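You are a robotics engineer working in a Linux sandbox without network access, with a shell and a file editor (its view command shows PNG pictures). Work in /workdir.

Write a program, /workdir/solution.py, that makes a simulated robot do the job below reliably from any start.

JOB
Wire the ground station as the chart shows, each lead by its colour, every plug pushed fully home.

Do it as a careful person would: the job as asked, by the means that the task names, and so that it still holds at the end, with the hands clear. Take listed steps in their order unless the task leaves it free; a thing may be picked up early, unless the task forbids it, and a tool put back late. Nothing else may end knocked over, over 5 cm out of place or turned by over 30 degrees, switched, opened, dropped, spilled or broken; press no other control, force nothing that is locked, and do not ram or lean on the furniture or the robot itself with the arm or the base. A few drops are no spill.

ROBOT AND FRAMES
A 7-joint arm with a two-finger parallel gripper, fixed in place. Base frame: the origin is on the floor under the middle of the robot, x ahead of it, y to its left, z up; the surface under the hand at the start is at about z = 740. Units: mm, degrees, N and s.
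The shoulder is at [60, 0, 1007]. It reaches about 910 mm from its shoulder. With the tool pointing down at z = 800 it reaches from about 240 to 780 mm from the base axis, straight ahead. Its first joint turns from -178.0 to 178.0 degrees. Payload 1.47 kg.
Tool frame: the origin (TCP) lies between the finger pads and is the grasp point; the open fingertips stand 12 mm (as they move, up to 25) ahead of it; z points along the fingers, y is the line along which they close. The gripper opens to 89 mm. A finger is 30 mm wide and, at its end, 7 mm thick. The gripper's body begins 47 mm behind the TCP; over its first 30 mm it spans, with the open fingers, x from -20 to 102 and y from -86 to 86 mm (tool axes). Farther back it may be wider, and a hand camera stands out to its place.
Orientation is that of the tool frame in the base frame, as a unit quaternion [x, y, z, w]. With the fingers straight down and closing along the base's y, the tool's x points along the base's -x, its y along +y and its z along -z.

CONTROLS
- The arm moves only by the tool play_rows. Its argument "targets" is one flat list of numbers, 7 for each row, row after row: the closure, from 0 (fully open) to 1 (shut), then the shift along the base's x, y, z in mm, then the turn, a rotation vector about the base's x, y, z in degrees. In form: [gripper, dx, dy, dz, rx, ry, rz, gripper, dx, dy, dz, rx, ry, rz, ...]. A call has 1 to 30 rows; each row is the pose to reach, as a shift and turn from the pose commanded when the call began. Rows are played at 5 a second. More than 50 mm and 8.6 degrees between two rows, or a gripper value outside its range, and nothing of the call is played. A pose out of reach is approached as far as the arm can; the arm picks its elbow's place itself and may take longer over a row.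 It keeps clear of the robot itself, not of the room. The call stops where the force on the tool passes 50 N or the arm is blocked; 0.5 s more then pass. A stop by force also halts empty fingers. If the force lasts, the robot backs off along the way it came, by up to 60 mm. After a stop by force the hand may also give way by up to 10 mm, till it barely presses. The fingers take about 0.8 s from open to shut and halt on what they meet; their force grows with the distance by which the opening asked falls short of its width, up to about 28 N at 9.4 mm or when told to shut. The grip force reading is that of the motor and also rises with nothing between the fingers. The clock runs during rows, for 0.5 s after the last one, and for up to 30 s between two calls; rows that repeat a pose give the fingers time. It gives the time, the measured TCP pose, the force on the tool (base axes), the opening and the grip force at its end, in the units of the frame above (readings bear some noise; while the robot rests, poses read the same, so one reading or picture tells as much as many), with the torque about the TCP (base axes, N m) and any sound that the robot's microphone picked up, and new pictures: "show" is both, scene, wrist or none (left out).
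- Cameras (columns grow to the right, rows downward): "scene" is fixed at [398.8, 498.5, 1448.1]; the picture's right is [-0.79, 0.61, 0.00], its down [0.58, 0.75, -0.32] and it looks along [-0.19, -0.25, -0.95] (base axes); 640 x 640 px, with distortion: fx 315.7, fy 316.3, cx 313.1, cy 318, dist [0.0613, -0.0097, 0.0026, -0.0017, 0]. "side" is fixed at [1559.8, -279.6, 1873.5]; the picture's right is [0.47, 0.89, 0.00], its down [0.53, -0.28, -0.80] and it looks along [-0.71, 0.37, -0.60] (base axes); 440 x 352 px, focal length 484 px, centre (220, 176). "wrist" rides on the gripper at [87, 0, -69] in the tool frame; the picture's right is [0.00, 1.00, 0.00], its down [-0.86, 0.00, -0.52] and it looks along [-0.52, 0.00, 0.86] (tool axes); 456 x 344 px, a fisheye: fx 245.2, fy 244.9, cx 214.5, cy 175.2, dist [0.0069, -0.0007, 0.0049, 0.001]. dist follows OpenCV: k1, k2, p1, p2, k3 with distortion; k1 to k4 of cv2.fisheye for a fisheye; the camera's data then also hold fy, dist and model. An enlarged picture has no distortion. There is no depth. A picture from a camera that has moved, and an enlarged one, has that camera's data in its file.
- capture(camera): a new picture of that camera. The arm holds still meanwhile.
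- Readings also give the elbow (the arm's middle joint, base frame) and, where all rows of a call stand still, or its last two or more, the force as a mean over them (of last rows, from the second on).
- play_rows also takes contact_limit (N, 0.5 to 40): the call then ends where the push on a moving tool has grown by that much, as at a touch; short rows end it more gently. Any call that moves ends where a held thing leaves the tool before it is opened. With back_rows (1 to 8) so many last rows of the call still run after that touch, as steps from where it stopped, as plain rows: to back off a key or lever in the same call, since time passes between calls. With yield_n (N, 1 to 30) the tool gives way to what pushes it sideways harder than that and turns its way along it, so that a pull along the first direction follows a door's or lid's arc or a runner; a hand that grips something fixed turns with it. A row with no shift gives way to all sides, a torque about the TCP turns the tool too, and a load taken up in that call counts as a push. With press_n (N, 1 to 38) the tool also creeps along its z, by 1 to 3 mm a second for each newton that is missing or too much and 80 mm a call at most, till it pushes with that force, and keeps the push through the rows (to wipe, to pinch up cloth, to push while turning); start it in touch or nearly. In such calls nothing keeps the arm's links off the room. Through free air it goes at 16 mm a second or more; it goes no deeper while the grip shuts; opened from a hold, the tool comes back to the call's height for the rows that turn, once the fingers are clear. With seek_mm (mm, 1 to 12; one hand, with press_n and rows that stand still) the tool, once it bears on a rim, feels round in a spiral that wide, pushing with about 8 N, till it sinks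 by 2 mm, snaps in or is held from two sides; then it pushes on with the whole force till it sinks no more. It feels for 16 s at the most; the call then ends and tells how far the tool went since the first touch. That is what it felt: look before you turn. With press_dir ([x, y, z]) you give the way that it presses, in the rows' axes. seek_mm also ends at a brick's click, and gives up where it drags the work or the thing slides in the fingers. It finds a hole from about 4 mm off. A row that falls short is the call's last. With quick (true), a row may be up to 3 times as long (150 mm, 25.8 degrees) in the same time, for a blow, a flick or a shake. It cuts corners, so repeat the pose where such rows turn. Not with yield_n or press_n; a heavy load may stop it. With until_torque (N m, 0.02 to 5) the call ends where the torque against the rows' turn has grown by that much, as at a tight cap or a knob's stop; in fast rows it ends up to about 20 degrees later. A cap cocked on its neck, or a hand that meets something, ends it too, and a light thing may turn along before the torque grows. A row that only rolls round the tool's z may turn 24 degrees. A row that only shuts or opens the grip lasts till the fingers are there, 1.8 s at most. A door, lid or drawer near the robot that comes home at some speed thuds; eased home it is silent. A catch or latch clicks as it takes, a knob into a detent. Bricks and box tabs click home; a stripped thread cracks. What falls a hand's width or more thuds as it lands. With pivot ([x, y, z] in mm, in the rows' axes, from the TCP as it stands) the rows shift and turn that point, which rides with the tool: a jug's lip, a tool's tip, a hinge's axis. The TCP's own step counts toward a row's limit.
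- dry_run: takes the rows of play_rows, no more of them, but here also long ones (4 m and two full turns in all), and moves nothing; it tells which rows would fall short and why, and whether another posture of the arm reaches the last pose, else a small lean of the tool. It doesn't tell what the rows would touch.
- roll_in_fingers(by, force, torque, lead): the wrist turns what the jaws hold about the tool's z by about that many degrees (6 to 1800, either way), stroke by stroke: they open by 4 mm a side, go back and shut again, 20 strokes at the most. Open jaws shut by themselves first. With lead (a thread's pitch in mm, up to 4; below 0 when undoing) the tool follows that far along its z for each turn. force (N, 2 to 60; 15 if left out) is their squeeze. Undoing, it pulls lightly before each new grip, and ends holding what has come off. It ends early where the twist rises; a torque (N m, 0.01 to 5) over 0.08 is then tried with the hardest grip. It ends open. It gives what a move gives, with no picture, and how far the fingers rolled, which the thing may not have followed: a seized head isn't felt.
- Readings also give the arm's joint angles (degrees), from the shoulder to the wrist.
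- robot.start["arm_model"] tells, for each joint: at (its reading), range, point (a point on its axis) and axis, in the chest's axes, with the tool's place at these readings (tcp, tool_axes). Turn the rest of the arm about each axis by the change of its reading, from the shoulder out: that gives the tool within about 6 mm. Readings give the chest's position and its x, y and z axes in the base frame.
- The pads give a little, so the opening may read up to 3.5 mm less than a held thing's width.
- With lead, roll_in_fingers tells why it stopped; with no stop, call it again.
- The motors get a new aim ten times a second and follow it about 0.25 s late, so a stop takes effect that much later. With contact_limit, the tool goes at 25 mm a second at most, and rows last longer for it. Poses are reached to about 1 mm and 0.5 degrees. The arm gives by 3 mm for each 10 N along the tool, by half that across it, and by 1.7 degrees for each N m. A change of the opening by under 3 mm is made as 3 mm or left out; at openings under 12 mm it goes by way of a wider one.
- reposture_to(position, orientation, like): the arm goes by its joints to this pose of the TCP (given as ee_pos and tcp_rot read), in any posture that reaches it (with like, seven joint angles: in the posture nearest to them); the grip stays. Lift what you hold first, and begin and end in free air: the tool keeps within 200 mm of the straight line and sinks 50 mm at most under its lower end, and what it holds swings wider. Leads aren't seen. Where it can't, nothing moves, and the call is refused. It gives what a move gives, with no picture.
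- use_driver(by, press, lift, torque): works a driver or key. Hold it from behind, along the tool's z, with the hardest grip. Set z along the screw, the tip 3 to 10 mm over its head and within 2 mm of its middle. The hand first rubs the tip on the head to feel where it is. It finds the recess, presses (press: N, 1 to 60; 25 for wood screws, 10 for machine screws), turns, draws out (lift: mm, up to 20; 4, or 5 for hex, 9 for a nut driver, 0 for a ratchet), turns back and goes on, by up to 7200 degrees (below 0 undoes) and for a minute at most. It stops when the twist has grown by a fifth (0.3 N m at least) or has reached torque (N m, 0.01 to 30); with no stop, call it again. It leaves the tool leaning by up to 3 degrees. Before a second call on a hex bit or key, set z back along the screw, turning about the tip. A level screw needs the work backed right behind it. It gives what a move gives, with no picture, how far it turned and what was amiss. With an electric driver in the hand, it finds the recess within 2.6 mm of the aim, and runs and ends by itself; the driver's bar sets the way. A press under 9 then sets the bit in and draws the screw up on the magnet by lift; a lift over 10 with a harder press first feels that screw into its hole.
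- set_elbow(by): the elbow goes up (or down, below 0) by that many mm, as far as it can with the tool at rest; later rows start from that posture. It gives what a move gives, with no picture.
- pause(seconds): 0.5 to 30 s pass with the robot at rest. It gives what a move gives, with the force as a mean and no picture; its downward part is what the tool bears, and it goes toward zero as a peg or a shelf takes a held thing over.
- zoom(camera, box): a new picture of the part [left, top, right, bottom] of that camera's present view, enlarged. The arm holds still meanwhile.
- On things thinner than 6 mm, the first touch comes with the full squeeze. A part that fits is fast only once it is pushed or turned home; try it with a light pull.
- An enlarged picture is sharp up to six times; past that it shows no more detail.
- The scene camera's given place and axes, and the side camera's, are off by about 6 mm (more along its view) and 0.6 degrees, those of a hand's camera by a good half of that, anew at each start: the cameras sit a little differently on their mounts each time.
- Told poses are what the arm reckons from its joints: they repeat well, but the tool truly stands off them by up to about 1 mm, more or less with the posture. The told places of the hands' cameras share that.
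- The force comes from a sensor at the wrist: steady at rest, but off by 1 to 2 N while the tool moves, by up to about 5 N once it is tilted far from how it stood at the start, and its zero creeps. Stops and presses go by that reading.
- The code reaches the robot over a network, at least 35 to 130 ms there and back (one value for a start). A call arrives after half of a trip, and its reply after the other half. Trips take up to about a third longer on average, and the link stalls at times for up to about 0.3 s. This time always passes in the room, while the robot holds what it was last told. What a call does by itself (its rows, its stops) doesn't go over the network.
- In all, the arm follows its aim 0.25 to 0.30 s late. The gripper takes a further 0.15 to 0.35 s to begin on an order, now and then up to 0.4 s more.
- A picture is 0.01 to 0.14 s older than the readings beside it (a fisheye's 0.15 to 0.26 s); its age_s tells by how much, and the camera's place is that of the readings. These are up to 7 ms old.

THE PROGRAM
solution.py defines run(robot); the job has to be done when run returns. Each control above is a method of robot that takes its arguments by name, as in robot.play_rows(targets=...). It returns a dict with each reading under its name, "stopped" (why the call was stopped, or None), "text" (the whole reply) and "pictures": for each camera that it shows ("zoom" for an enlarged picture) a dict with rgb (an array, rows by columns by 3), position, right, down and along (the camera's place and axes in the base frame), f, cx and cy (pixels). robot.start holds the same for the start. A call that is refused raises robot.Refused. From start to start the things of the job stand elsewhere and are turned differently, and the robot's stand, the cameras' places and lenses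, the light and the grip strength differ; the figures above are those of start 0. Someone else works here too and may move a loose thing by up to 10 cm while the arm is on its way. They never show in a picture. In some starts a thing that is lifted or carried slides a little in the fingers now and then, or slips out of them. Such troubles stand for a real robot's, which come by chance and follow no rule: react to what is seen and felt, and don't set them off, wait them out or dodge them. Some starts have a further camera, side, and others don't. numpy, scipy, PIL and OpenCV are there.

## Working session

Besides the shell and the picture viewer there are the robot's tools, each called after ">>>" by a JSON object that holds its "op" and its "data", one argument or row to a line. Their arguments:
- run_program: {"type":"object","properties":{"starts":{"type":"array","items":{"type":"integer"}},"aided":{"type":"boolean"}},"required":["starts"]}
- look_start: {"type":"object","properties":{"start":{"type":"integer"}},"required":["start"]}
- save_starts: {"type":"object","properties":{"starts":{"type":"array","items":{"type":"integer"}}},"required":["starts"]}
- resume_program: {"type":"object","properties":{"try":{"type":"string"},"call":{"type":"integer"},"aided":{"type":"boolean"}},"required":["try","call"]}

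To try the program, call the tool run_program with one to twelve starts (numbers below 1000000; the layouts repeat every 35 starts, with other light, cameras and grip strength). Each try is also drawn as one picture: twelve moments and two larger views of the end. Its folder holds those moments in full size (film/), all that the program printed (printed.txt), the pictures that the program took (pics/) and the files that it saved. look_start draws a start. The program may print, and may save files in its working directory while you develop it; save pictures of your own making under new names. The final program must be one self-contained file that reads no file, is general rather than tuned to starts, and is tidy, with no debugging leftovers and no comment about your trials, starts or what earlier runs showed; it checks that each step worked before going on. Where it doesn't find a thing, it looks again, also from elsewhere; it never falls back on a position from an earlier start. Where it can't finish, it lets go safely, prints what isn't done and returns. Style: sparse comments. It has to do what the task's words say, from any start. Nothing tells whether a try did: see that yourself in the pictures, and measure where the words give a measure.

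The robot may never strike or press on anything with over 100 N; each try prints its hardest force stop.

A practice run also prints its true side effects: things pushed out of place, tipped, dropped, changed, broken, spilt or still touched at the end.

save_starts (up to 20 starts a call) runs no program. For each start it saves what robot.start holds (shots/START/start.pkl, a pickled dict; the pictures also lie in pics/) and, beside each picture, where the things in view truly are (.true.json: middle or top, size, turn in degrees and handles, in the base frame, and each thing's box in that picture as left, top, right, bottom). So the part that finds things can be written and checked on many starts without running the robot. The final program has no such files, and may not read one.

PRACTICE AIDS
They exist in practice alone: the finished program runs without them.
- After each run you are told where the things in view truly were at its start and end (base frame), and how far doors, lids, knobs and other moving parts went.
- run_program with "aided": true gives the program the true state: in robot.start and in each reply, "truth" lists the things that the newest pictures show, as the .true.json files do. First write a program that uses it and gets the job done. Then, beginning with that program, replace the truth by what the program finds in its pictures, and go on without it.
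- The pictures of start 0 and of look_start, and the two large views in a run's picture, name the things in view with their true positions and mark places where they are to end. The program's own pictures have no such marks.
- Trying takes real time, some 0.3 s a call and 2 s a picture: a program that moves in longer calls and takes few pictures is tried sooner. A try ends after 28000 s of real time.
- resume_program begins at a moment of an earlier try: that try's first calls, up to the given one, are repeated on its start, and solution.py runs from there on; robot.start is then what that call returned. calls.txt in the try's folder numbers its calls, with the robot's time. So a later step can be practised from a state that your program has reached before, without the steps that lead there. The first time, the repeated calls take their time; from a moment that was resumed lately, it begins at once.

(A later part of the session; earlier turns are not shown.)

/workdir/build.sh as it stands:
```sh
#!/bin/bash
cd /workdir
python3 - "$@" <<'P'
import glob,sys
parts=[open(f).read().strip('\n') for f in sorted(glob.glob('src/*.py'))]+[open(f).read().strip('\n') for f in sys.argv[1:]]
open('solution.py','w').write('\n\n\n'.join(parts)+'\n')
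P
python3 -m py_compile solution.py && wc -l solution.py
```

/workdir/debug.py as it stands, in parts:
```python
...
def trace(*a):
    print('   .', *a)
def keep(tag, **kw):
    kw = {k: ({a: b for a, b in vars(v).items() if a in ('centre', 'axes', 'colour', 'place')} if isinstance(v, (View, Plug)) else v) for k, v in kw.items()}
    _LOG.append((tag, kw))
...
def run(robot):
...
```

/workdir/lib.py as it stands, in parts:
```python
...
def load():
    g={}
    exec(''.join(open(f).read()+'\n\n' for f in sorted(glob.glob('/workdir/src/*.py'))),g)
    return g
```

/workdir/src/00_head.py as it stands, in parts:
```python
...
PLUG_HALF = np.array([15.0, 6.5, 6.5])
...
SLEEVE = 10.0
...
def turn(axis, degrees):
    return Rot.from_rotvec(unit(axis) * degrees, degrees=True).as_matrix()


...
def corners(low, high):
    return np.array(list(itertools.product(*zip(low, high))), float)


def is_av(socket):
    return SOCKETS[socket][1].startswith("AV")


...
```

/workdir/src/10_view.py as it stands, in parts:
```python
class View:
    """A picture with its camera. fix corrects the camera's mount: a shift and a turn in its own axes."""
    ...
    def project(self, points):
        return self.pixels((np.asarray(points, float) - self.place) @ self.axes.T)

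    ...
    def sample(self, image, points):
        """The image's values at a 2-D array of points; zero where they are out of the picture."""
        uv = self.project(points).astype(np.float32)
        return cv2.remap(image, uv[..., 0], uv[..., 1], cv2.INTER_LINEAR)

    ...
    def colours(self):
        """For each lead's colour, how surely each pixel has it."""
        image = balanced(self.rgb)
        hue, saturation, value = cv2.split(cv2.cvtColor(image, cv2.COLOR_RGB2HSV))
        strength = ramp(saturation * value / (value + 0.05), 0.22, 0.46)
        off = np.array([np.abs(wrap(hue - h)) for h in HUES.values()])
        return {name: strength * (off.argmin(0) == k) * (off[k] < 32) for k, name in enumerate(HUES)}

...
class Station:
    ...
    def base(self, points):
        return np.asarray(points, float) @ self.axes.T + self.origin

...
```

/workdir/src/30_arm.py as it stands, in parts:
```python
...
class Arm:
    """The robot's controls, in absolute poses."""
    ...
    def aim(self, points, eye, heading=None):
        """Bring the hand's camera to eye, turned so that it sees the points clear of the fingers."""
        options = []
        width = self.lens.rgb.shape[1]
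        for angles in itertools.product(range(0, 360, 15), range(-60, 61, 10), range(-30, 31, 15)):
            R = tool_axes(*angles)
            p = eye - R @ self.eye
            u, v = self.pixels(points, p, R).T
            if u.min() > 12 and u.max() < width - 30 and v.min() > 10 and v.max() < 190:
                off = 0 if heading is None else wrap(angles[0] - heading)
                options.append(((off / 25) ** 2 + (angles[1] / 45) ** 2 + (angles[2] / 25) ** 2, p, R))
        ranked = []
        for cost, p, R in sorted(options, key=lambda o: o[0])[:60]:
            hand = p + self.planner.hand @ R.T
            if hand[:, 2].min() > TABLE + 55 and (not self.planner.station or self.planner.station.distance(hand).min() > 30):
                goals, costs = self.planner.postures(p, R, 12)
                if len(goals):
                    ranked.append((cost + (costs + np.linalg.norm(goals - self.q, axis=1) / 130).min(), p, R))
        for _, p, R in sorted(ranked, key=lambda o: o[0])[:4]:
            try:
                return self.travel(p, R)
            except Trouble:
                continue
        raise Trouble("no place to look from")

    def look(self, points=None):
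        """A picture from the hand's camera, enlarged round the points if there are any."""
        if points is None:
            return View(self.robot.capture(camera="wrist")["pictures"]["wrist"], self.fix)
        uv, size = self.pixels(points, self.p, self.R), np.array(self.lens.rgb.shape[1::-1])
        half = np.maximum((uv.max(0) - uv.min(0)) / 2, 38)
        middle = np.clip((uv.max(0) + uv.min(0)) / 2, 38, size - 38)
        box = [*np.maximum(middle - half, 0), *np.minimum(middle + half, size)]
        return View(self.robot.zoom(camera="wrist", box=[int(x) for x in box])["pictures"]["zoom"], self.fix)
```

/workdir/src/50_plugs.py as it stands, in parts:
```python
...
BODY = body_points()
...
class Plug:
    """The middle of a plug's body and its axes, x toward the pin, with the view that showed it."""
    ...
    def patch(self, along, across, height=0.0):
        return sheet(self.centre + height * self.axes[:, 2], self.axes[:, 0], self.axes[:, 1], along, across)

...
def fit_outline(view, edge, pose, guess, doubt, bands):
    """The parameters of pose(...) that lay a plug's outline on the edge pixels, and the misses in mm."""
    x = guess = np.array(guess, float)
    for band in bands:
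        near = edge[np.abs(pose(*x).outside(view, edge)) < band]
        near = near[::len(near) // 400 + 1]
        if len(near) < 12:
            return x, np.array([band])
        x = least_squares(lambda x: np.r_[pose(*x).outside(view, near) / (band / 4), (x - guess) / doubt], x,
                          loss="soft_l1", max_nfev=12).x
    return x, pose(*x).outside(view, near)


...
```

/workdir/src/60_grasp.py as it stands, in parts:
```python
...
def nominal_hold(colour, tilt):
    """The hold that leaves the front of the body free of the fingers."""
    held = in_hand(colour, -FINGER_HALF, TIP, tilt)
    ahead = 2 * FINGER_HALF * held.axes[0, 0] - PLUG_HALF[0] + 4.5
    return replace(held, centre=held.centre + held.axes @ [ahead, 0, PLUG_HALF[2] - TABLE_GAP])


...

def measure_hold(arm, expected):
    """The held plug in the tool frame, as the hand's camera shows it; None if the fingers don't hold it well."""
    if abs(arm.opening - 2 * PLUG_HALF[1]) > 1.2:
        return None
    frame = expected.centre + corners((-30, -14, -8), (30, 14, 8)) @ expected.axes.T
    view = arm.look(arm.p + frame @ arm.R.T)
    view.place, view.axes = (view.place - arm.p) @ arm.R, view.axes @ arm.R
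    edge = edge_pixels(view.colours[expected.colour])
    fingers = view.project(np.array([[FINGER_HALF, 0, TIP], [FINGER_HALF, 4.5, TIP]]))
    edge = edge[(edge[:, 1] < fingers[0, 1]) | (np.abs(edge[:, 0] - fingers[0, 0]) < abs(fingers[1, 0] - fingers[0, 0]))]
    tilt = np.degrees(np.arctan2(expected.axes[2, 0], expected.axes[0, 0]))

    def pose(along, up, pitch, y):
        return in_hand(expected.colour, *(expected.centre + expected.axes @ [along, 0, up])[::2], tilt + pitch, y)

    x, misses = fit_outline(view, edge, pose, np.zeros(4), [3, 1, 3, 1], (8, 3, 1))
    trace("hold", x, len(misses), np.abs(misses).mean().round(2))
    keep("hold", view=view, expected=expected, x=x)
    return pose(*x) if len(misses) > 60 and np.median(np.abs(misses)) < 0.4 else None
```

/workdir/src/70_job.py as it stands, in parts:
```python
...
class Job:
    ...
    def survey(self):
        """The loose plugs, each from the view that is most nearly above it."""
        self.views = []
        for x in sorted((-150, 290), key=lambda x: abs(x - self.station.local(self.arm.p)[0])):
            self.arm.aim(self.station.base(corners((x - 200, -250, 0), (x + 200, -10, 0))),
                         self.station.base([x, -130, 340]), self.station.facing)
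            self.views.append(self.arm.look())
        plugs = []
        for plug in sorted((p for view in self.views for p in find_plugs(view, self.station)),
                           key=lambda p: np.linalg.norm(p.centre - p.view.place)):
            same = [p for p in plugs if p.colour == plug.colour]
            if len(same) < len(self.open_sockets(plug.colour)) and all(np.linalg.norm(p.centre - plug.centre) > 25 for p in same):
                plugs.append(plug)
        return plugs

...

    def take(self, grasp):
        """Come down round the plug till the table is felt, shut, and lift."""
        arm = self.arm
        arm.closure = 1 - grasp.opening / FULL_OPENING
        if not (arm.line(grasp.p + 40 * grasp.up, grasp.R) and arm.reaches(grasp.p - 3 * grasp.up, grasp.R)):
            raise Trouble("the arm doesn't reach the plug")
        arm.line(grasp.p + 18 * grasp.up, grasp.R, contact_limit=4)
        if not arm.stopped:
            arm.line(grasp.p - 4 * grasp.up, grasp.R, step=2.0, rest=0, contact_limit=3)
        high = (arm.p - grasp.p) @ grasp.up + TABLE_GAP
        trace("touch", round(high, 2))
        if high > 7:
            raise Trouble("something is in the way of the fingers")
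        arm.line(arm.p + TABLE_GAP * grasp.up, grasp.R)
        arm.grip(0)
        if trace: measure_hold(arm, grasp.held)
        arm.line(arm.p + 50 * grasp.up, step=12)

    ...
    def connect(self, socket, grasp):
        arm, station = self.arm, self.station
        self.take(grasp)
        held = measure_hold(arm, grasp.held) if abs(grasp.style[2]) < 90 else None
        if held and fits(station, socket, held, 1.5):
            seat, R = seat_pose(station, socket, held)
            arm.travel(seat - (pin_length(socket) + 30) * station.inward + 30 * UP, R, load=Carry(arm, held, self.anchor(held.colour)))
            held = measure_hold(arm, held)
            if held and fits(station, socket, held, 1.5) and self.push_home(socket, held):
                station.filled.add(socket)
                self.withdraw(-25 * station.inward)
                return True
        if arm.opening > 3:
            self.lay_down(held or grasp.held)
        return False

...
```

View /workdir/tmp/m.png

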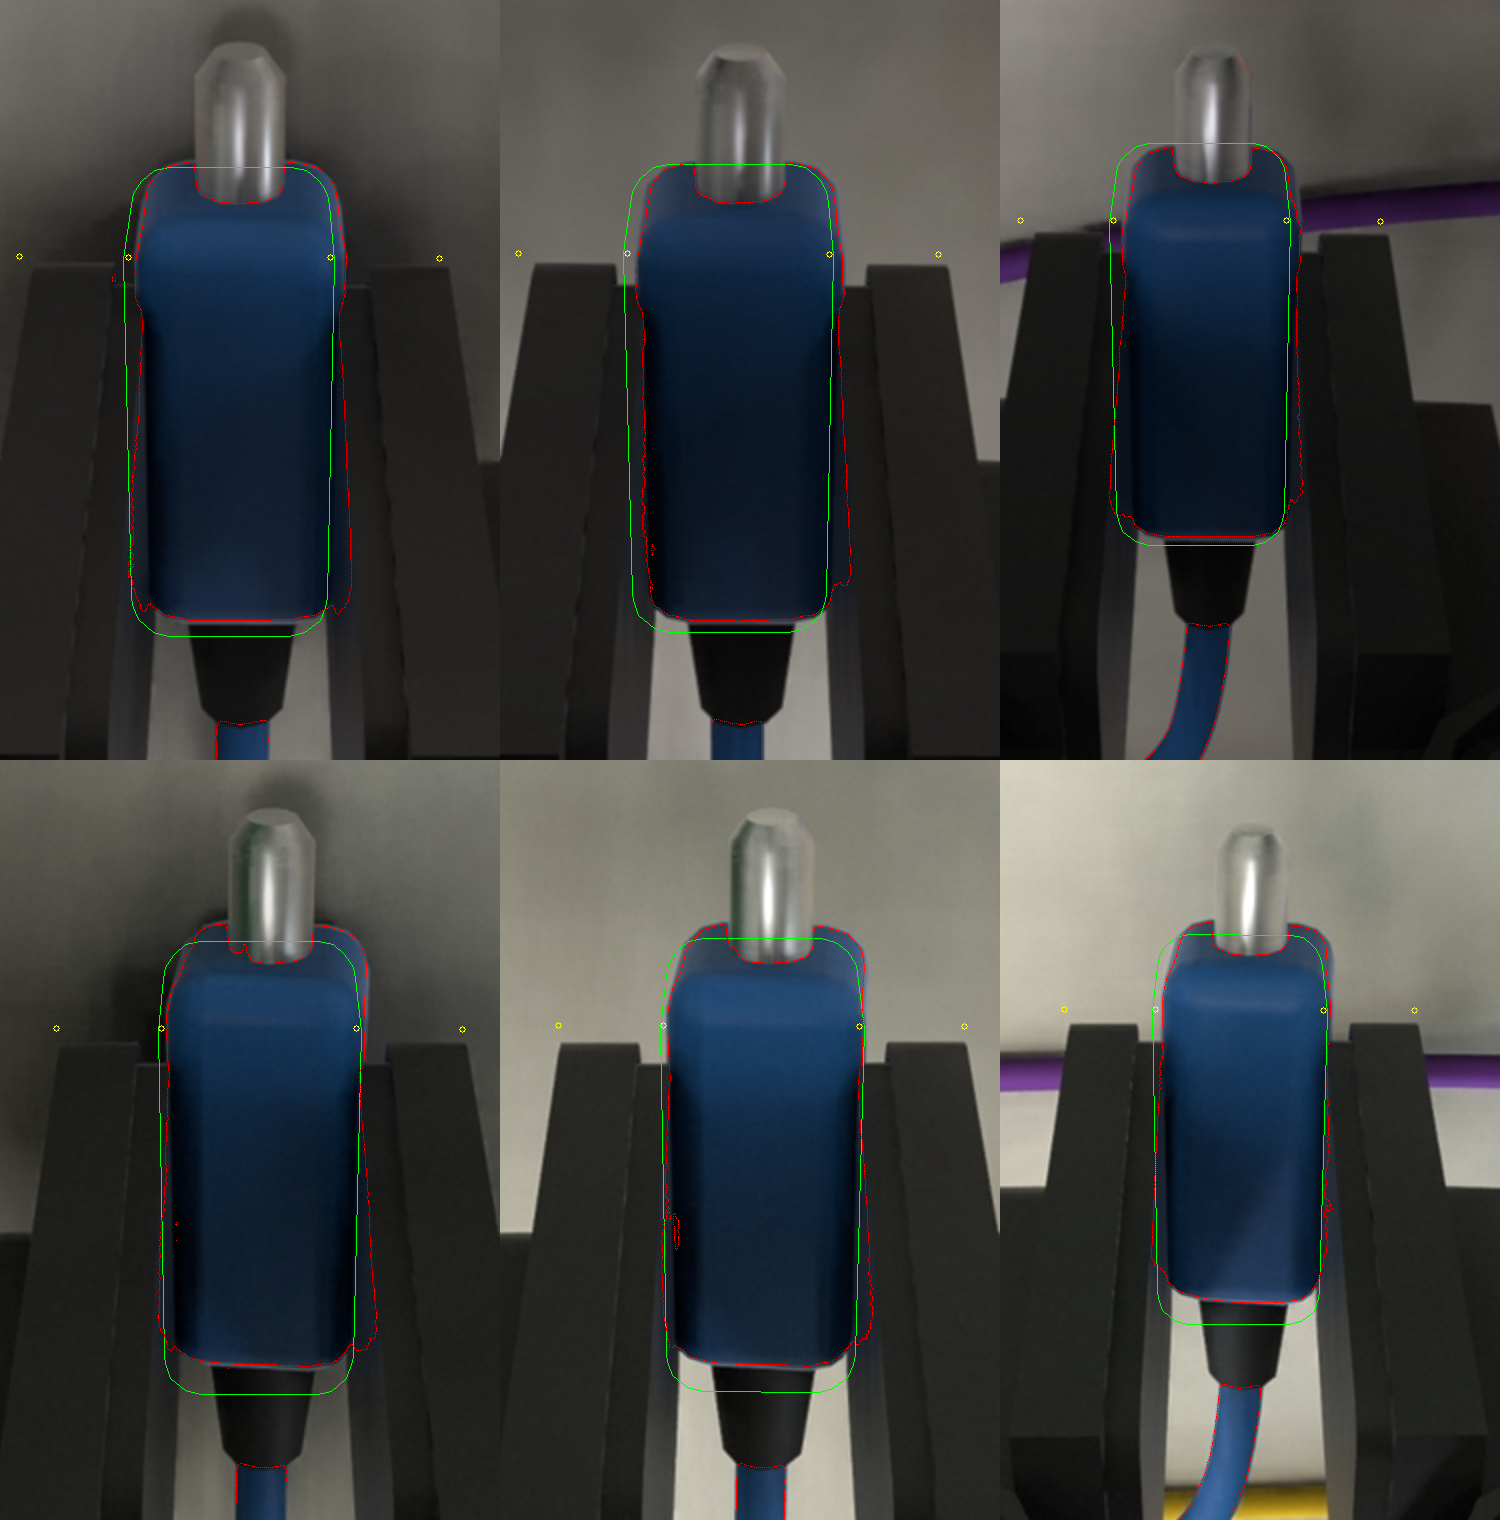

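```bash
cd /workdir && python3 - <<'E'
s=open('src/60_grasp.py').read()
i=s.index('def measure_hold')
s=s[:i]+'''def hold_marks(view, held, pin_radius):
    """Picture rows of a held plug's front, the foot of its pin, its back and the end of its sleeve."""
    body = view.project(held.centre + BODY @ held.axes.T)[:, 1]
    half = PLUG_HALF[0]
    points = np.array([[half, 0, pin_radius], [-half, 0, 4.2], [-half - SLEEVE, 0, 2.4]])
    pin, collar, tail = view.project(held.centre + points @ held.axes.T)[:, 1]
    return np.array([body.min(), max(pin, body.min()), min(collar, body.max()), tail])


def seen_marks(view, expected):
    """The same rows as the picture shows them, NaN where it doesn't."""
    along, across = np.arange(45, -50, -0.05), np.arange(-9, 9.1, 0.25)
    grid = expected.patch(along, across)
    image, rows = view.sample(view.colours[expected.colour], grid), view.project(grid[len(across) // 2])[:, 1]
    middle = np.average(across, weights=image[:, np.abs(along) < 14].sum(1) + 1e-6)
    profiles = ndimage.median_filter([image.sum(0) / 16, image[np.abs(across - middle) < 1.1].mean(0)], (1, 9)) > 0.5
    runs = [[s[0] for s in ndimage.find_objects(ndimage.label(profile)[0])] for profile in profiles]
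    body = max(runs[1], key=lambda run: run.stop - run.start, default=None)
    if body is None or body.stop - body.start < 300 or body.stop == len(along):
        return np.full(4, np.nan)
    front = [rows[run.start] for run in runs[0] if body.start - 300 < run.start <= body.start + 20 < run.stop]
    tail = [rows[run.start] for run in runs[1] if 60 < run.start - body.stop < 320 and run.stop - run.start > 40]
    return np.array([(front + [np.nan])[0], rows[body.start], rows[body.stop], (tail + [np.nan])[0]])


def measure_hold(arm, expected, socket):
    """The held plug in the tool frame, as the hand's camera shows it; None if the fingers don't hold it well."""
    if abs(arm.opening - 2 * PLUG_HALF[1]) > 1.2:
        return None
    frame = expected.centre + corners((-34, -14, -8), (28, 14, 8)) @ expected.axes.T
    view = arm.in_tool_frame(arm.look(arm.p + frame @ arm.R.T))
    seen, radius = seen_marks(view, expected), 1.75 if is_av(socket) else 2.75
    valid, scale = np.isfinite(seen), view.scale(expected.centre)
    if valid.sum() < 2:
        return None

    def pose(x):
        return Plug(expected.colour, expected.centre + expected.axes @ [x[0], 0, x[1]], expected.axes @ turn([0, -1, 0], x[2]))

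    def misses(x):
        return (hold_marks(view, pose(x), radius) - seen)[valid] * scale

    x = least_squares(lambda x: np.r_[misses(x) / 0.15, x / [3, 1, 3]], np.zeros(3), loss="soft_l1",
                      bounds=([-25, -12, -40], [25, 12, 40])).x
    trace("hold", x, misses(x), "raw", misses(np.zeros(3)))
    keep("hold", expected=expected, x=x, socket=socket)
    return pose(x) if np.abs(misses(x)).max() < 1.5 else None
'''
open('src/60_grasp.py','w').write(s)
s=open('src/70_job.py').read()
s=s.replace("measure_hold(arm, grasp.held)","measure_hold(arm, grasp.held, socket)").replace("measure_hold(arm, held)","measure_hold(arm, held, socket)")
s=s.replace("def take(self, grasp)","def take(self, grasp, socket)").replace("self.take(grasp)","self.take(grasp, socket)")
s=s.replace("""corners((x - 200, -250, 0), (x + 200, -10, 0))),
                         self.station.base([x, -130, 340]), self.station.facing)""","""corners((x - 200, -240, 0), (x + 200, -10, 0))),
                         self.station.base([x, -130, 340]))""")
open('src/70_job.py','w').write(s)
s=open('src/30_arm.py').read()
s=s.replace('''        for cost, p, R in sorted(options, key=lambda o: o[0])[:60]:
            hand =''','''        for cost, p, R in sorted(options, key=lambda o: o[0]):
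            if len(ranked) == 40:
                break
            hand =''')
s=s.replace('''    def look(self''','''    def in_tool_frame(self, view):
        return View(dict(view.picture, position=self.eye, **dict(zip(("right", "down", "along"), self.eye_axes))), self.fix)

    def look(self''')
open('src/30_arm.py','w').write(s)
s=open('src/50_plugs.py').read()
s=s.replace('''                          loss="soft_l1", max_nfev=12).x''','''                          bounds=(guess - 4 * np.array(doubt), guess + 4 * np.array(doubt)), loss="soft_l1", max_nfev=12).x''')
open('src/50_plugs.py','w').write(s)
E
cat > tmp/t3.py <<'E'
import sys,time; sys.path.insert(0,'/workdir')
from lib import *; from mont import mont
G=load(); G['trace']=print; G['keep']=lambda *a,**k:None
globals().update({k:v for k,v in G.items() if not k.startswith('__')})
np.set_printoptions(precision=2,suppress=True)
class Rb:
    def __init__(s,n): s.start=pickle.load(open(f'shots/{n}/start.pkl','rb'))
for s in (4,18):
    L=[e for t,e in pickle.load(open(f'runs/010_start{s}/log.pkl','rb')) if t=='pic']
    arm=Arm(Rb(s)); print(arm.eye, Rb(s).start['tcp_rot'])
    for e in L[-3:]:
        arm.fix=e['fix']; arm.opening=13; arm.look=lambda *a:View(e['pic'],e['fix'])
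        measure_hold(arm,nominal_hold('blue',10),6)
E
python3 tmp/t3.py; ./build.sh debug.py
```

```text
[ 86.9  -0.5 -69.7] [0.0, 1.0, 0.0, 0.0]
hold [-0.13 -0.87 -0.74] [-0.25  0.11 -0.    0.04] raw [-0.01  0.5   0.36  0.32]
hold [-0.19 -0.98 -1.  ] [-0.34  0.13  0.    0.04] raw [-0.1   0.54  0.36  0.28]
hold [-0.46 -1.37 -0.88] [-0.34  0.09  0.05  0.01] raw [-0.2   0.4   0.44  0.32]
[ 86.38  -0.17 -69.46] [0.001, 1.0, 0.0, -0.002]
hold [-0.06 -2.08 -1.13] [-0.36  0.08  0.11 -0.01] raw [0.45 1.13 1.23 1.  ]
hold [-0.12 -2.18 -1.2 ] [-0.44  0.08  0.1  -0.01] raw [0.35 1.13 1.23 1.  ]
hold [ 0.39 -1.23 -0.31] [-0.65  0.15 -0.02  0.06] raw [0.2  1.13 1.03 1.07]
1204 solution.py
```

>>> {"op": "run_program", "data": {
  "starts": [0,4,18],
  "aided": true
}}

```text
start 0: the program crashed; ended at 814 s after 525 calls; force stops 0; side effects: none; picture: runs/011_start0/film.png
truly, at the start (base frame, mm): red lead middle [265.0, 430.0, 743.0]; red plug middle [23.0, 415.0, 746.0], turned 94.0 degrees; red plug middle [507.0, 450.0, 747.0], turned -83.0 degrees; yellow lead middle [339.0, 290.0, 743.0]; yellow plug middle [94.0, 307.0, 746.0], turned 86.0 degrees; yellow plug middle [583.0, 273.0, 746.0], turned -94.0 degrees; blue lead middle [259.0, 346.0, 743.0]; blue plug middle [17.0, 338.0, 746.0], turned 92.0 degrees; blue plug middle [502.0, 354.0, 746.0], turned -88.0 degrees; orange lead middle [493.0, 418.0, 743.0]; orange plug middle [250.0, 415.0, 746.0], turned 93.0 degrees; orange plug middle [735.0, 412.0, 746.0], turned -92.0 degrees; purple lead middle [359.0, 443.0, 743.0]; purple plug middle [114.0, 450.0, 746.0], turned 89.0 degrees; purple plug middle [603.0, 438.0, 746.0], turned -85.0 degrees
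truly, at the end (base frame, mm): red lead middle [268.0, 380.0, 757.0]; red plug middle [130.0, 474.0, 780.0], turned 2.0 degrees; red plug middle [310.0, 474.0, 780.0], turned 1.0 degrees; yellow lead middle [298.0, 367.0, 757.0]; yellow plug middle [180.0, 477.0, 780.0], turned 0.0 degrees; yellow plug middle [434.0, 477.0, 780.0], turned 0.0 degrees; blue lead middle [327.0, 346.0, 755.0]; blue plug middle [186.0, 412.0, 747.0], turned 12.0 degrees; blue plug middle [481.0, 474.0, 780.0], turned -2.0 degrees; orange lead middle [466.0, 368.0, 757.0]; orange plug middle [358.0, 475.0, 780.0], turned 0.0 degrees; orange plug middle [612.0, 475.0, 780.0], turned 0.0 degrees; purple lead middle [487.0, 397.0, 750.0]; purple plug middle [258.0, 454.0, 746.0], turned 63.0 degrees; purple plug middle [662.0, 477.0, 780.0], turned 0.0 degrees
 [  -5  -26   53  126 -150  -66  124] dq 3  
   . TROUBLE no place to look from
      #496 788s rows [157.7, 285.3, 1046.4] [-0.1, -0.1, -0.1] 19.9   
      #497 790s rows [157.7, 285.4, 1046.2] [-0.08, -0.2, -0.01] 19.9   
      #498 791s rp [157.7, 285.1, 995.9] [  -5  -26   52  126 -150  -66  124] dq 3  
   . TROUBLE no place to look from
      #500 793s rows [158.5, 284.8, 1046.0] [-0.8, -0.2, -0.3] 19.9   
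      #501 794s rows [158.4, 284.9, 1045.9] [-0.74, -0.16, -0.34] 19.9   
      #502 796s rp [158.0, 285.5, 995.8] [  -5  -26   52  126 -150  -66  125] dq 2  
   . TROUBLE no place to look from
      #504 798s rows [158.3, 285.0, 1045.9] [-0.4, 0.0, -0.4] 19.9   
      #505 799s rows [158.3, 285.1, 1045.7] [-0.3, -0.02, -0.34] 19.9   
      #506 800s rp [158.6, 285.0, 995.7] [  -5  -26   52  126 -150  -66  124] dq 3  
   . TROUBLE no place to look from
      #508 802s rows [158.6, 285.3, 1046.2] [-0.1, 0.1, -0.3] 19.9   
      #509 804s rows [158.5, 285.5, 1046.1] [-0.44, 0.05, -0.16] 19.9   
      #510 805s rp [158.5, 285.5, 996.1] [  -5  -26   52  126 -150  -66  125] dq 2  
   . TROUBLE no place to look from
      #512 807s rows [158.3, 285.1, 1046.4] [-0.3, -0.2, -0.2] 19.9   
      #513 808s rows [158.2, 285.1, 1046.3] [-0.27, -0.11, -0.29] 19.9   
      #514 810s rp [158.4, 285.2, 995.8] [  -6  -27   53  126 -149  -66  124] dq 3  
   . TROUBLE no place to look from
      #516 812s rows [157.8, 285.1, 1045.8] [-0.2, -0.3, 0.0] 19.9   
      #517 813s rows [157.8, 285.1, 1045.7] [-0.4, -0.27, 0.0] 19.9   
      #518 814s rp [158.0, 285.2, 995.7] [  -5  -27   53  126 -149  -66  124] dq 3  
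real 943 s, cpu 73 s, sim 814 s
Traceback (most recent call last):
  File "solution.py", line 1201, in run
    try: _run(spy)
         ~~~~^^^^^
  File "solution.py", line 1162, in run
    job.survey()
    ~~~~~~~~~~^^
  File "solution.py", line 976, in survey
    self.arm.aim(self.station.base(corners((x - 200, -240, 0), (x + 200, -10, 0))),
    ~~~~~~~~~~~~^^^^^^^^^^^^^^^^^^^^^^^^^^^^^^^^^^^^^^^^^^^^^^^^^^^^^^^^^^^^^^^^^^^
  File "solution.py", line 518, in aim
    raise Trouble("no place to look from")
<run_path>.Trouble: no place to look from

start 4: the program ran to its end; ended at 790 s after 540 calls; force stops 0; side effects: none; picture: runs/011_start4/film.png
truly, at the start (base frame, mm): red lead middle [240.0, -141.0, 743.0]; red plug middle [239.0, 102.0, 746.0], turned 0.0 degrees; red plug middle [241.0, -383.0, 746.0], turned -180.0 degrees; yellow lead middle [280.0, -283.0, 743.0]; yellow plug middle [283.0, -38.0, 746.0], turned -1.0 degrees; yellow plug middle [276.0, -528.0, 746.0], turned 179.0 degrees; blue lead middle [368.0, -54.0, 743.0]; blue plug middle [413.0, 184.0, 746.0], turned -13.0 degrees; blue plug middle [311.0, -290.0, 746.0], turned 167.0 degrees; orange lead middle [397.0, -271.0, 743.0]; orange plug middle [409.0, -29.0, 746.0], turned -3.0 degrees; orange plug middle [385.0, -514.0, 746.0], turned 177.0 degrees; purple lead middle [338.0, -127.0, 744.0]; purple plug middle [293.0, 108.0, 746.0], turned -4.0 degrees; purple plug middle [370.0, -361.0, 746.0], turned 166.0 degrees
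truly, at the end (base frame, mm): red lead middle [274.0, -238.0, 749.0]; red plug middle [160.0, -299.0, 606.0], turned 136.0 degrees; red plug middle [424.0, -110.0, 781.0], turned -91.0 degrees; yellow lead middle [313.0, -109.0, 757.0]; yellow plug middle [427.0, 20.0, 780.0], turned -90.0 degrees; yellow plug middle [427.0, -234.0, 780.0], turned -90.0 degrees; blue lead middle [308.0, -179.0, 760.0]; blue plug middle [424.0, -62.0, 780.0], turned -90.0 degrees; blue plug middle [425.0, -282.0, 780.0], turned -90.0 degrees; orange lead middle [310.0, -280.0, 750.0]; orange plug middle [400.0, -107.0, 748.0], turned -71.0 degrees; orange plug middle [424.0, -412.0, 781.0], turned -90.0 degrees; purple lead middle [319.0, -350.0, 761.0]; purple plug middle [426.0, -330.0, 780.0], turned -91.0 degrees; purple plug middle [427.0, -462.0, 780.0], turned -90.0 degrees
#478 734s rp [389.4, -116.5, 834.9] [  -1   18  -36  124 -148  -46  103] dq 5  
   . close orange [-0.07 -1.08  0.  ] 0.0 (10, 8, -36, -8) 18.7 clutter 3.94
      #480 736s rows [387.7, -116.0, 809.7] [0.6, -0.8, 0.3] 46.0   
      #482 738s rows [387.2, -111.1, 788.4] [0.5, -1.0, 0.6] 46.0   
      #483 741s rows [387.6, -109.5, 769.3] [0.8, -0.7, 0.9] 46.0 stopped in row 12: the force on the tool changed by as much   
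   . touch -0.0
      #484 742s rows [387.3, -109.7, 770.3] [0.8, -0.8, 0.3] 46.0   
      #485 744s rows [387.9, -110.5, 774.0] [0.28, -0.76, 6.52] 13.6   
   . hold [ 3.71 -3.62 31.34] [-6.36  0.13  0.07] raw [-4.02 -1.53  9.85]
      #487 746s rows [387.3, -116.8, 817.4] [-2.4, -2.7, -5.1] 13.1   
      #489 750s rows [388.0, -117.1, 815.2] [-1.3, -1.9, -1.0] 13.1 stopped in row 3: the force on the tool changed by as much a  
      #490 751s rows [388.1, -116.9, 816.3] [-2.6, -2.4, -3.1] 13.1   
      #491 754s rows [388.0, -117.3, 815.3] [0.18, -1.07, 0.15] 22.1   
      #492 755s rows [390.1, -116.6, 837.8] [0.5, -1.0, 0.2] 22.1   
      #493 756s rows [389.3, -116.3, 882.8] [0.6, -0.9, 0.1] 22.1   
      #494 758s rows [389.3, -116.4, 882.7] [0.61, -0.88, 0.12] 18.9   
      #495 761s rp [383.5, 41.5, 996.2] [  68   27  -82  106 -156  -82  -21] dq 1  
      #497 764s rp [234.5, -399.7, 996.0] [ -39   25  -48   89 -151  -75   89] dq 1  
   . option orange [ -0. -40.] 21 4 (10, 0, 0, 0) 1.2 16.2
   . === next orange 4
      #499 767s rp [391.2, -113.5, 833.4] [   6   13  -37  128 -155  -38  110] dq 4  
   . TROUBLE the orange plug is no longer there
      #501 769s rows [391.7, -113.2, 883.3] [0.7, -1.0, 0.2] 18.9   
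      #502 770s rows [391.7, -113.2, 883.3] [0.75, -0.98, 0.13] 18.9   
      #503 775s rp [382.9, 40.3, 996.2] [  68   27  -82  106 -156  -82  -21] dq 1  
      #505 778s rp [234.0, -400.9, 996.2] [ -38   25  -49   88 -150  -75   88] dq 2  
   . option orange [ -1. -40.] 21 4 (10, 8, -12, 0) 2.6 18.6
   . === next orange 4
      #507 780s rp [392.3, -123.2, 834.6] [  -5   16  -32  125 -149  -44  113] dq 3  
   . TROUBLE the orange plug is no longer there
      #509 782s rows [392.7, -123.0, 884.7] [0.7, -0.8, 0.1] 18.9   
      #510 784s rows [392.7, -123.1, 884.8] [0.71, -0.82, 0.08] 18.9   
      #511 787s rp [382.9, 41.2, 996.1] [  68   27  -82  106 -156  -82  -21] dq 1  
      #513 790s rp [233.8, -400.5, 996.6] [ -39   25  -48   89 -150  -75   88] dq 1  
filled [1, 2, 3, 5, 6, 7, 8, 9]
real 887 s, cpu 80 s, sim 790 s

start 18: the program crashed; ended at 243 s after 174 calls; force stops 0; side effects: none; picture: runs/011_start18/film.png
truly, at the start (base frame, mm): red lead middle [167.0, 392.0, 743.0]; red plug middle [-75.0, 413.0, 746.0], turned 85.0 degrees; red plug middle [409.0, 371.0, 746.0], turned -95.0 degrees; yellow lead middle [358.0, 445.0, 743.0]; yellow plug middle [114.0, 434.0, 746.0], turned 93.0 degrees; yellow plug middle [603.0, 457.0, 746.0], turned -87.0 degrees; blue lead middle [70.0, 506.0, 743.0]; blue plug middle [-169.0, 464.0, 746.0], turned 97.0 degrees; blue plug middle [309.0, 542.0, 746.0], turned -81.0 degrees; orange lead middle [233.0, 413.0, 743.0]; orange plug middle [-9.0, 425.0, 746.0], turned 87.0 degrees; orange plug middle [476.0, 401.0, 746.0], turned -93.0 degrees; purple lead middle [176.0, 506.0, 744.0]; purple plug middle [-68.0, 497.0, 746.0], turned 99.0 degrees; purple plug middle [421.0, 510.0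, 746.0], turned -88.0 degrees
truly, at the end (base frame, mm): red lead middle [139.0, 432.0, 754.0]; red plug middle [-20.0, 575.0, 780.0], turned 1.0 degrees; red plug middle [370.0, 379.0, 746.0], turned -96.0 degrees; yellow lead middle [358.0, 445.0, 743.0]; yellow plug middle [114.0, 434.0, 746.0], turned 92.0 degrees; yellow plug middle [603.0, 457.0, 746.0], turned -87.0 degrees; blue lead middle [146.0, 491.0, 752.0]; blue plug middle [-93.0, 478.0, 746.0], turned 95.0 degrees; blue plug middle [332.0, 575.0, 780.0], turned 0.0 degrees; orange lead middle [318.0, 441.0, 751.0]; orange plug middle [89.0, 413.0, 746.0], turned 100.0 degrees; orange plug middle [462.0, 575.0, 781.0], turned 0.0 degrees; purple lead middle [177.0, 497.0, 743.0]; purple plug middle [-67.0, 492.0, 747.0], turned 81.0 degrees; purple plug middle [421.0, 510.0, 746.0], turned -88.0 degrees
[-0.37, 0.07, -0.31] 18.7   
   . TROUBLE no place to look from
      #156 222s rows [444.9, 527.3, 1062.7] [-0.3, 0.0, -0.3] 18.7   
      #157 223s rows [445.0, 527.3, 1062.5] [-0.25, 0.09, -0.3] 18.7   
   . TROUBLE no place to look from
      #158 224s rows [443.8, 526.2, 1065.6] [-0.3, 0.3, -0.5] 18.7   
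      #159 226s rows [444.0, 526.1, 1065.5] [-0.4, 0.15, -0.33] 18.7   
   . TROUBLE no place to look from
      #160 227s rows [443.4, 526.0, 1067.5] [-0.4, 0.2, -0.3] 18.7   
      #161 228s rows [443.5, 525.7, 1067.4] [-0.43, 0.06, -0.44] 18.7   
   . TROUBLE no place to look from
      #162 229s rows [442.3, 525.2, 1069.6] [-0.6, 0.1, -0.2] 18.7   
      #163 230s rows [442.4, 525.2, 1069.7] [-0.6, 0.08, -0.34] 18.7   
   . TROUBLE no place to look from
      #164 232s rows [441.8, 524.7, 1071.5] [-0.5, 0.1, -0.5] 18.7   
      #165 233s rows [441.9, 524.6, 1071.3] [-0.43, 0.02, -0.58] 18.7   
   . TROUBLE no place to look from
      #166 234s rows [441.0, 523.9, 1073.0] [-0.7, 0.2, 0.0] 18.7   
      #167 235s rows [440.8, 524.0, 1073.4] [-0.37, 0.22, -0.29] 18.7   
   . TROUBLE no place to look from
      #168 236s rows [440.5, 522.9, 1075.3] [-0.5, -0.3, -0.5] 18.7   
      #169 238s rows [440.3, 523.1, 1075.3] [-0.4, -0.15, -0.26] 18.7   
   . TROUBLE no place to look from
      #170 239s rows [439.8, 522.3, 1077.0] [-0.6, 0.0, -0.2] 18.7   
      #171 240s rows [439.7, 522.4, 1077.2] [-0.55, 0.03, -0.3] 18.7   
   . TROUBLE no place to look from
      #172 241s rows [438.7, 521.8, 1079.2] [-0.5, 0.3, -0.2] 18.7   
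      #173 243s rows [438.8, 521.7, 1079.3] [-0.53, 0.3, -0.29] 18.7   
real 236 s, cpu 27 s, sim 243 s
Traceback (most recent call last):
  File "solution.py", line 1201, in run
    try: _run(spy)
         ~~~~^^^^^
  File "solution.py", line 1162, in run
    job.survey()
    ~~~~~~~~~~^^
  File "solution.py", line 976, in survey
    self.arm.aim(self.station.base(corners((x - 200, -240, 0), (x + 200, -10, 0))),
    ~~~~~~~~~~~~^^^^^^^^^^^^^^^^^^^^^^^^^^^^^^^^^^^^^^^^^^^^^^^^^^^^^^^^^^^^^^^^^^^
  File "solution.py", line 518, in aim
    raise Trouble("no place to look from")
<run_path>.Trouble: no place to look from
```

```bash
cd /workdir && cat > sl.sh <<'E'
#!/bin/bash
# compact log
grep -v " rows \| option \| rp \| push " $1/printed.txt | grep -v "^ *File\|^    [a-z~^]" | cut -c1-150 | uniq -c | sed 's/^ *1  *//' 
E
chmod +x sl.sh; ./sl.sh runs/011_start4 | head -120
```

```text
. rings 29 29 0.28 [ 439.3 -109.9  740. ] -0.23 [ 1.08  2.01 -0.48  0.01 -0.    0.11]
. === next blue 6
. close blue [ 1.8  -1.21  0.  ] -0.4 (10, 0, 0, 0) 0.3 clutter 0.0
. touch 0.18
. hold [-0.06 -0.74 -1.24] [-0.23  0.12 -0.01  0.04] raw [0.04 0.59 0.28 0.17]
. hold [-0.09 -0.74 -1.23] [-0.3   0.15 -0.03  0.06] raw [-0.06  0.59  0.24  0.17]
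. hold [-0.58 -1.   -0.57] [-0.26  0.1   0.02  0.03] raw [-0.41  0.04  0.08  0.07]
. === next red 0
. TROUBLE no way to the pose
. === next yellow 1
. close yellow [ 0.6  -1.24  0.  ] 0.0 (36, 0, 0, 0) 2.6 clutter 0.3
. close yellow [0.19 0.59 0.  ] 0.0 (28, 0, 0, 0) 1.6 clutter 0.17
. touch 0.19
. hold [ 0.53 -0.    0.04] [-0.06  0.09 -0.09  0.06] raw [0.46 0.63 0.45 0.6 ]
. hold [ 0.45 -0.21 -0.06] [-0.1   0.1  -0.08  0.07] raw [0.36 0.58 0.45 0.6 ]
. hold [-0.22 -0.45 -0.53] [-0.23  0.16 -0.09  0.1 ] raw [-0.43  0.02 -0.16  0.  ]
. === next yellow 5
. close yellow [-0.88 -0.62  0.  ] 0.1 (10, 0, 0, 0) 0.3 clutter 0.0
. touch 0.28
. hold [ 0.05 -0.38 -1.46] [-0.19  0.15 -0.05  0.06] raw [ 0.04  0.58  0.08 -0.01]
. hold [-0.05 -0.53 -1.35] [-0.25  0.15 -0.03  0.05] raw [-0.06  0.53  0.12  0.02]
. hold [-0.34 -0.55  0.07] [-0.25  0.16 -0.06  0.09] raw [-0.36  0.05 -0.    0.18]
. === next red 0
. TROUBLE no way to the pose
. === next blue 2
. close blue [ 0.72 -0.99  0.  ] 1.8 (10, -8, 0, 0) 1.2 clutter 0.0
. touch 0.79
. hold [ 0.3  -3.64 -0.48] [-0.4   0.08  0.1  -0.01] raw [1.3  2.03 2.5  2.4 ]
. hold [ 0.13 -3.89 -0.56] [-0.34  0.07  0.13 -0.02] raw [1.3  1.98 2.54 2.4 ]
. hold [-0.69 -1.16 -1.01] [-0.48  0.11  0.03  0.03] raw [-0.66  0.09  0.06 -0.02]
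. === next purple 9
. close purple [-0.41 -2.38  0.  ] -1.7 (48, 8, 0, 0) 2.1 clutter 0.01
. touch -0.45
. hold [ 1.17 -0.81  0.42] [-0.39  0.09  0.06 -0.  ] raw [0.57 1.06 1.34 1.42]
. hold [ 1.17 -0.83  0.85] [-0.37  0.1   0.05  0.01] raw [0.57 1.06 1.29 1.42]
      2       refused reposture_to it found no way there; nothing moved [ 360. -462.  833.] [ -72.   22.    3.  121.   72.   45. -127.]
refused reposture_to it found no way there; nothing moved [ 360. -462.  833.] [ -57.   22.  -13.  120.   77.   50. -128.]
refused reposture_to it found no way there; nothing moved [ 360. -462.  833.] [ -83.   23.   15.  121.   68.   41. -126.]
. hold [-0.07 -0.05  1.53] [-0.22  0.17  0.04 -0.03] raw [-0.34  0.12 -0.14 -0.09]
. === next red 3
. close red [ 1.7  -0.74  0.  ] -1.6 (10, 0, 0, 0) 0.3 clutter 0.0
. touch 0.28
. hold [-0.59 -1.02 -1.92] [-0.2   0.07  0.08 -0.01] raw [-0.3   0.26  0.04 -0.28]
. hold [-0.6  -1.01 -1.81] [-0.29  0.1   0.04  0.01] raw [-0.39  0.26  0.01 -0.24]
. hold [-0.55 -0.87 -0.39] [-0.19  0.08  0.02  0.03] raw [-0.37 -0.03  0.04  0.05]
. === next red 0
. TROUBLE no way to the pose
. === next orange 8
. TROUBLE no way to the pose
. === next red 0
. TROUBLE no way to the pose
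. === next purple 7
. close purple [ 0.82 -2.55  0.  ] 3.4 (10, 0, 0, 0) 3.9 clutter 0.82
. touch 3.18
. hold [ 1.06 -2.66 -0.17] [-0.23  0.06  0.11 -0.02] raw [1.79 2.25 2.58 2.44]
. hold [ 1.03 -2.72 -0.11] [-0.27  0.07  0.09 -0.01] raw [1.74 2.25 2.58 2.48]
. hold [-0.23 -1.86  2.94] [-0.27  0.08  0.04  0.03] raw [0.14 0.2  1.25 1.71]
. === next orange 8
. close orange [ 0.98 -1.14  0.  ] -0.2 (10, -8, 180, 0) 5.8 clutter 0.0
. close orange [1.05 0.65 0.  ] 0.5 (10, 16, 0, 0) 6.0 clutter 0.0
. close orange [-1.44 -1.2   0.  ] -0.4 (10, -8, 180, 0) 5.7 clutter 0.0
. close orange [0.3  2.28 0.  ] 0.3 (10, 16, 0, 0) 6.0 clutter 0.0
. touch -0.43
. hold [ 2.57 -1.49  0.31] [-1.07  0.22 -0.07  0.13] raw [1.89 3.33 2.98 3.13]
. hold [ 2.22 -1.51  1.32] [-0.97  0.23 -0.1   0.17] raw [1.64 2.85 2.78 3.16]
. lay down at [405.61 -85.     6.5 ]
. === next orange 8
. close orange [-1.06  1.71  0.  ] 0.4 (48, 0, 12, 0) 2.2 clutter 0.0
. touch 0.1
. hold [-0.3   0.89  0.29] [-0.08  0.18  0.03 -0.07] raw [-0.19  0.09 -0.34 -0.51]
. hold [-0.25  0.56  0.76] [-0.09  0.16  0.01 -0.04] raw [-0.23  0.04 -0.34 -0.39]
refused reposture_to it found no way there; nothing moved [ 366. -412.  832.] [-111.   22.   48.  131.   66.   29. -126.]
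refused reposture_to it found no way there; nothing moved [ 363. -424.  905.] [ -95.   27.   18.  113. -116.  -41.   60.]
refused reposture_to it found no way there; nothing moved [ 363. -424.  845.] [-114.   20.   54.  133.   78.   22. -127.]
      2       refused reposture_to it found no way there; nothing moved [ 366. -412.  832.] [-122.   29.   61.  132.   56.   23. -120.]
refused reposture_to it found no way there; nothing moved [ 366. -412.  832.] [-111.   22.   48.  131.   66.   29. -126.]
refused reposture_to it found no way there; nothing moved [ 366. -412.  832.] [ -95.   18.   31.  130.   72.   35. -128.]
refused reposture_to it found no way there; nothing moved [ 366. -412.  832.] [ -81.   16.   16.  130.   76.   39. -130.]
refused reposture_to it found no way there; nothing moved [ 363. -423.  908.] [ -97.   27.   20.  112. -119.  -41.   62.]
refused reposture_to it found no way there; nothing moved [ 363. -423.  908.] [ -85.   26.    6.  113. -112.  -46.   58.]
refused reposture_to it found no way there; nothing moved [ 363. -423.  908.] [ -72.   26.   -8.  114. -106.  -51.   54.]
refused reposture_to it found no way there; nothing moved [ 357. -448.  909.] [-91.  17.  14. 128. -88. -30.  50.]
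refused reposture_to it found no way there; nothing moved [ 363. -423.  848.] [-122.   24.   62.  133.   72.   20. -124.]
refused reposture_to it found no way there; nothing moved [ 357. -448.  909.] [-111.   20.   36.  128.  -92.  -23.   50.]
refused reposture_to it found no way there; nothing moved [ 357. -448.  909.] [-91.  17.  14. 128. -88. -30.  50.]
refused reposture_to it found no way there; nothing moved [ 357. -448.  909.] [-61.  17. -19. 128. -84. -38.  52.]
refused reposture_to it found no way there; nothing moved [ 357. -448.  909.] [-139.   30.   69.  140.  -49.   -9.    0.]
refused reposture_to it found no way there; nothing moved [ 363. -423.  908.] [-143.   23.   84.  136.   54.   20. -104.]
. TROUBLE no way to the pose
. === next orange 8
. close orange [0.05 0.92 0.  ] -1.6 (48, 8, 0, 0) 2.1 clutter 0.0
. touch -0.31
. hold [ 0.55 -0.1   0.63] [-0.12  0.1   0.02 -0.01] raw [0.38 0.61 0.58 0.63]
. hold [ 0.58 -0.2   0.94] [-0.12  0.09  0.01  0.  ] raw [0.38 0.61 0.58 0.69]
refused reposture_to it found no way there; nothing moved [ 365. -412.  833.] [-129.   35.   68.  134.   43.   17. -110.]
refused reposture_to it found no way there; nothing moved [ 365. -412.  833.] [-122.   28.   60.  132.   56.   23. -120.]
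refused reposture_to it found no way there; nothing moved [ 365. -412.  833.] [-133.   40.   71.  136.   30.   14. -102.]
refused reposture_to it found no way there; nothing moved [ 365. -412.  833.] [-109.   21.   46.  131.   66.   30. -126.]
. hold [-0.1   0.24  1.23] [-0.04  0.07 -0.02  0.  ] raw [-0.13  0.03 -0.23 -0.13]
. === next orange 4
. close orange [ 3.4  -0.31  0.  ] 0.9 (42, 8, -36, -8) 16.5 clutter 1.73
. TROUBLE no way to the pose
. === next orange 4
. TROUBLE no way to the pose
. === next orange 4
. TROUBLE no way to the pose
. === next orange 4
. TROUBLE the orange plug is no longer there
. === next orange 4
. TROUBLE no way to the pose
. === next orange 4
. close orange [ 2.28 -1.21  0.  ] 1.1 (42, 8, -36, -8) 16.6 clutter 1.76
. TROUBLE no way to the pose
. === next orange 4
. TROUBLE no way to the pose
. === next orange 4
. close orange [ 2.22 -1.78  0.  ] 0.9 (28, 16, -36, 0) 16.3 clutter 1.38
. TROUBLE no way to the pose
. === next orange 4
. TROUBLE the orange plug is no longer there
```

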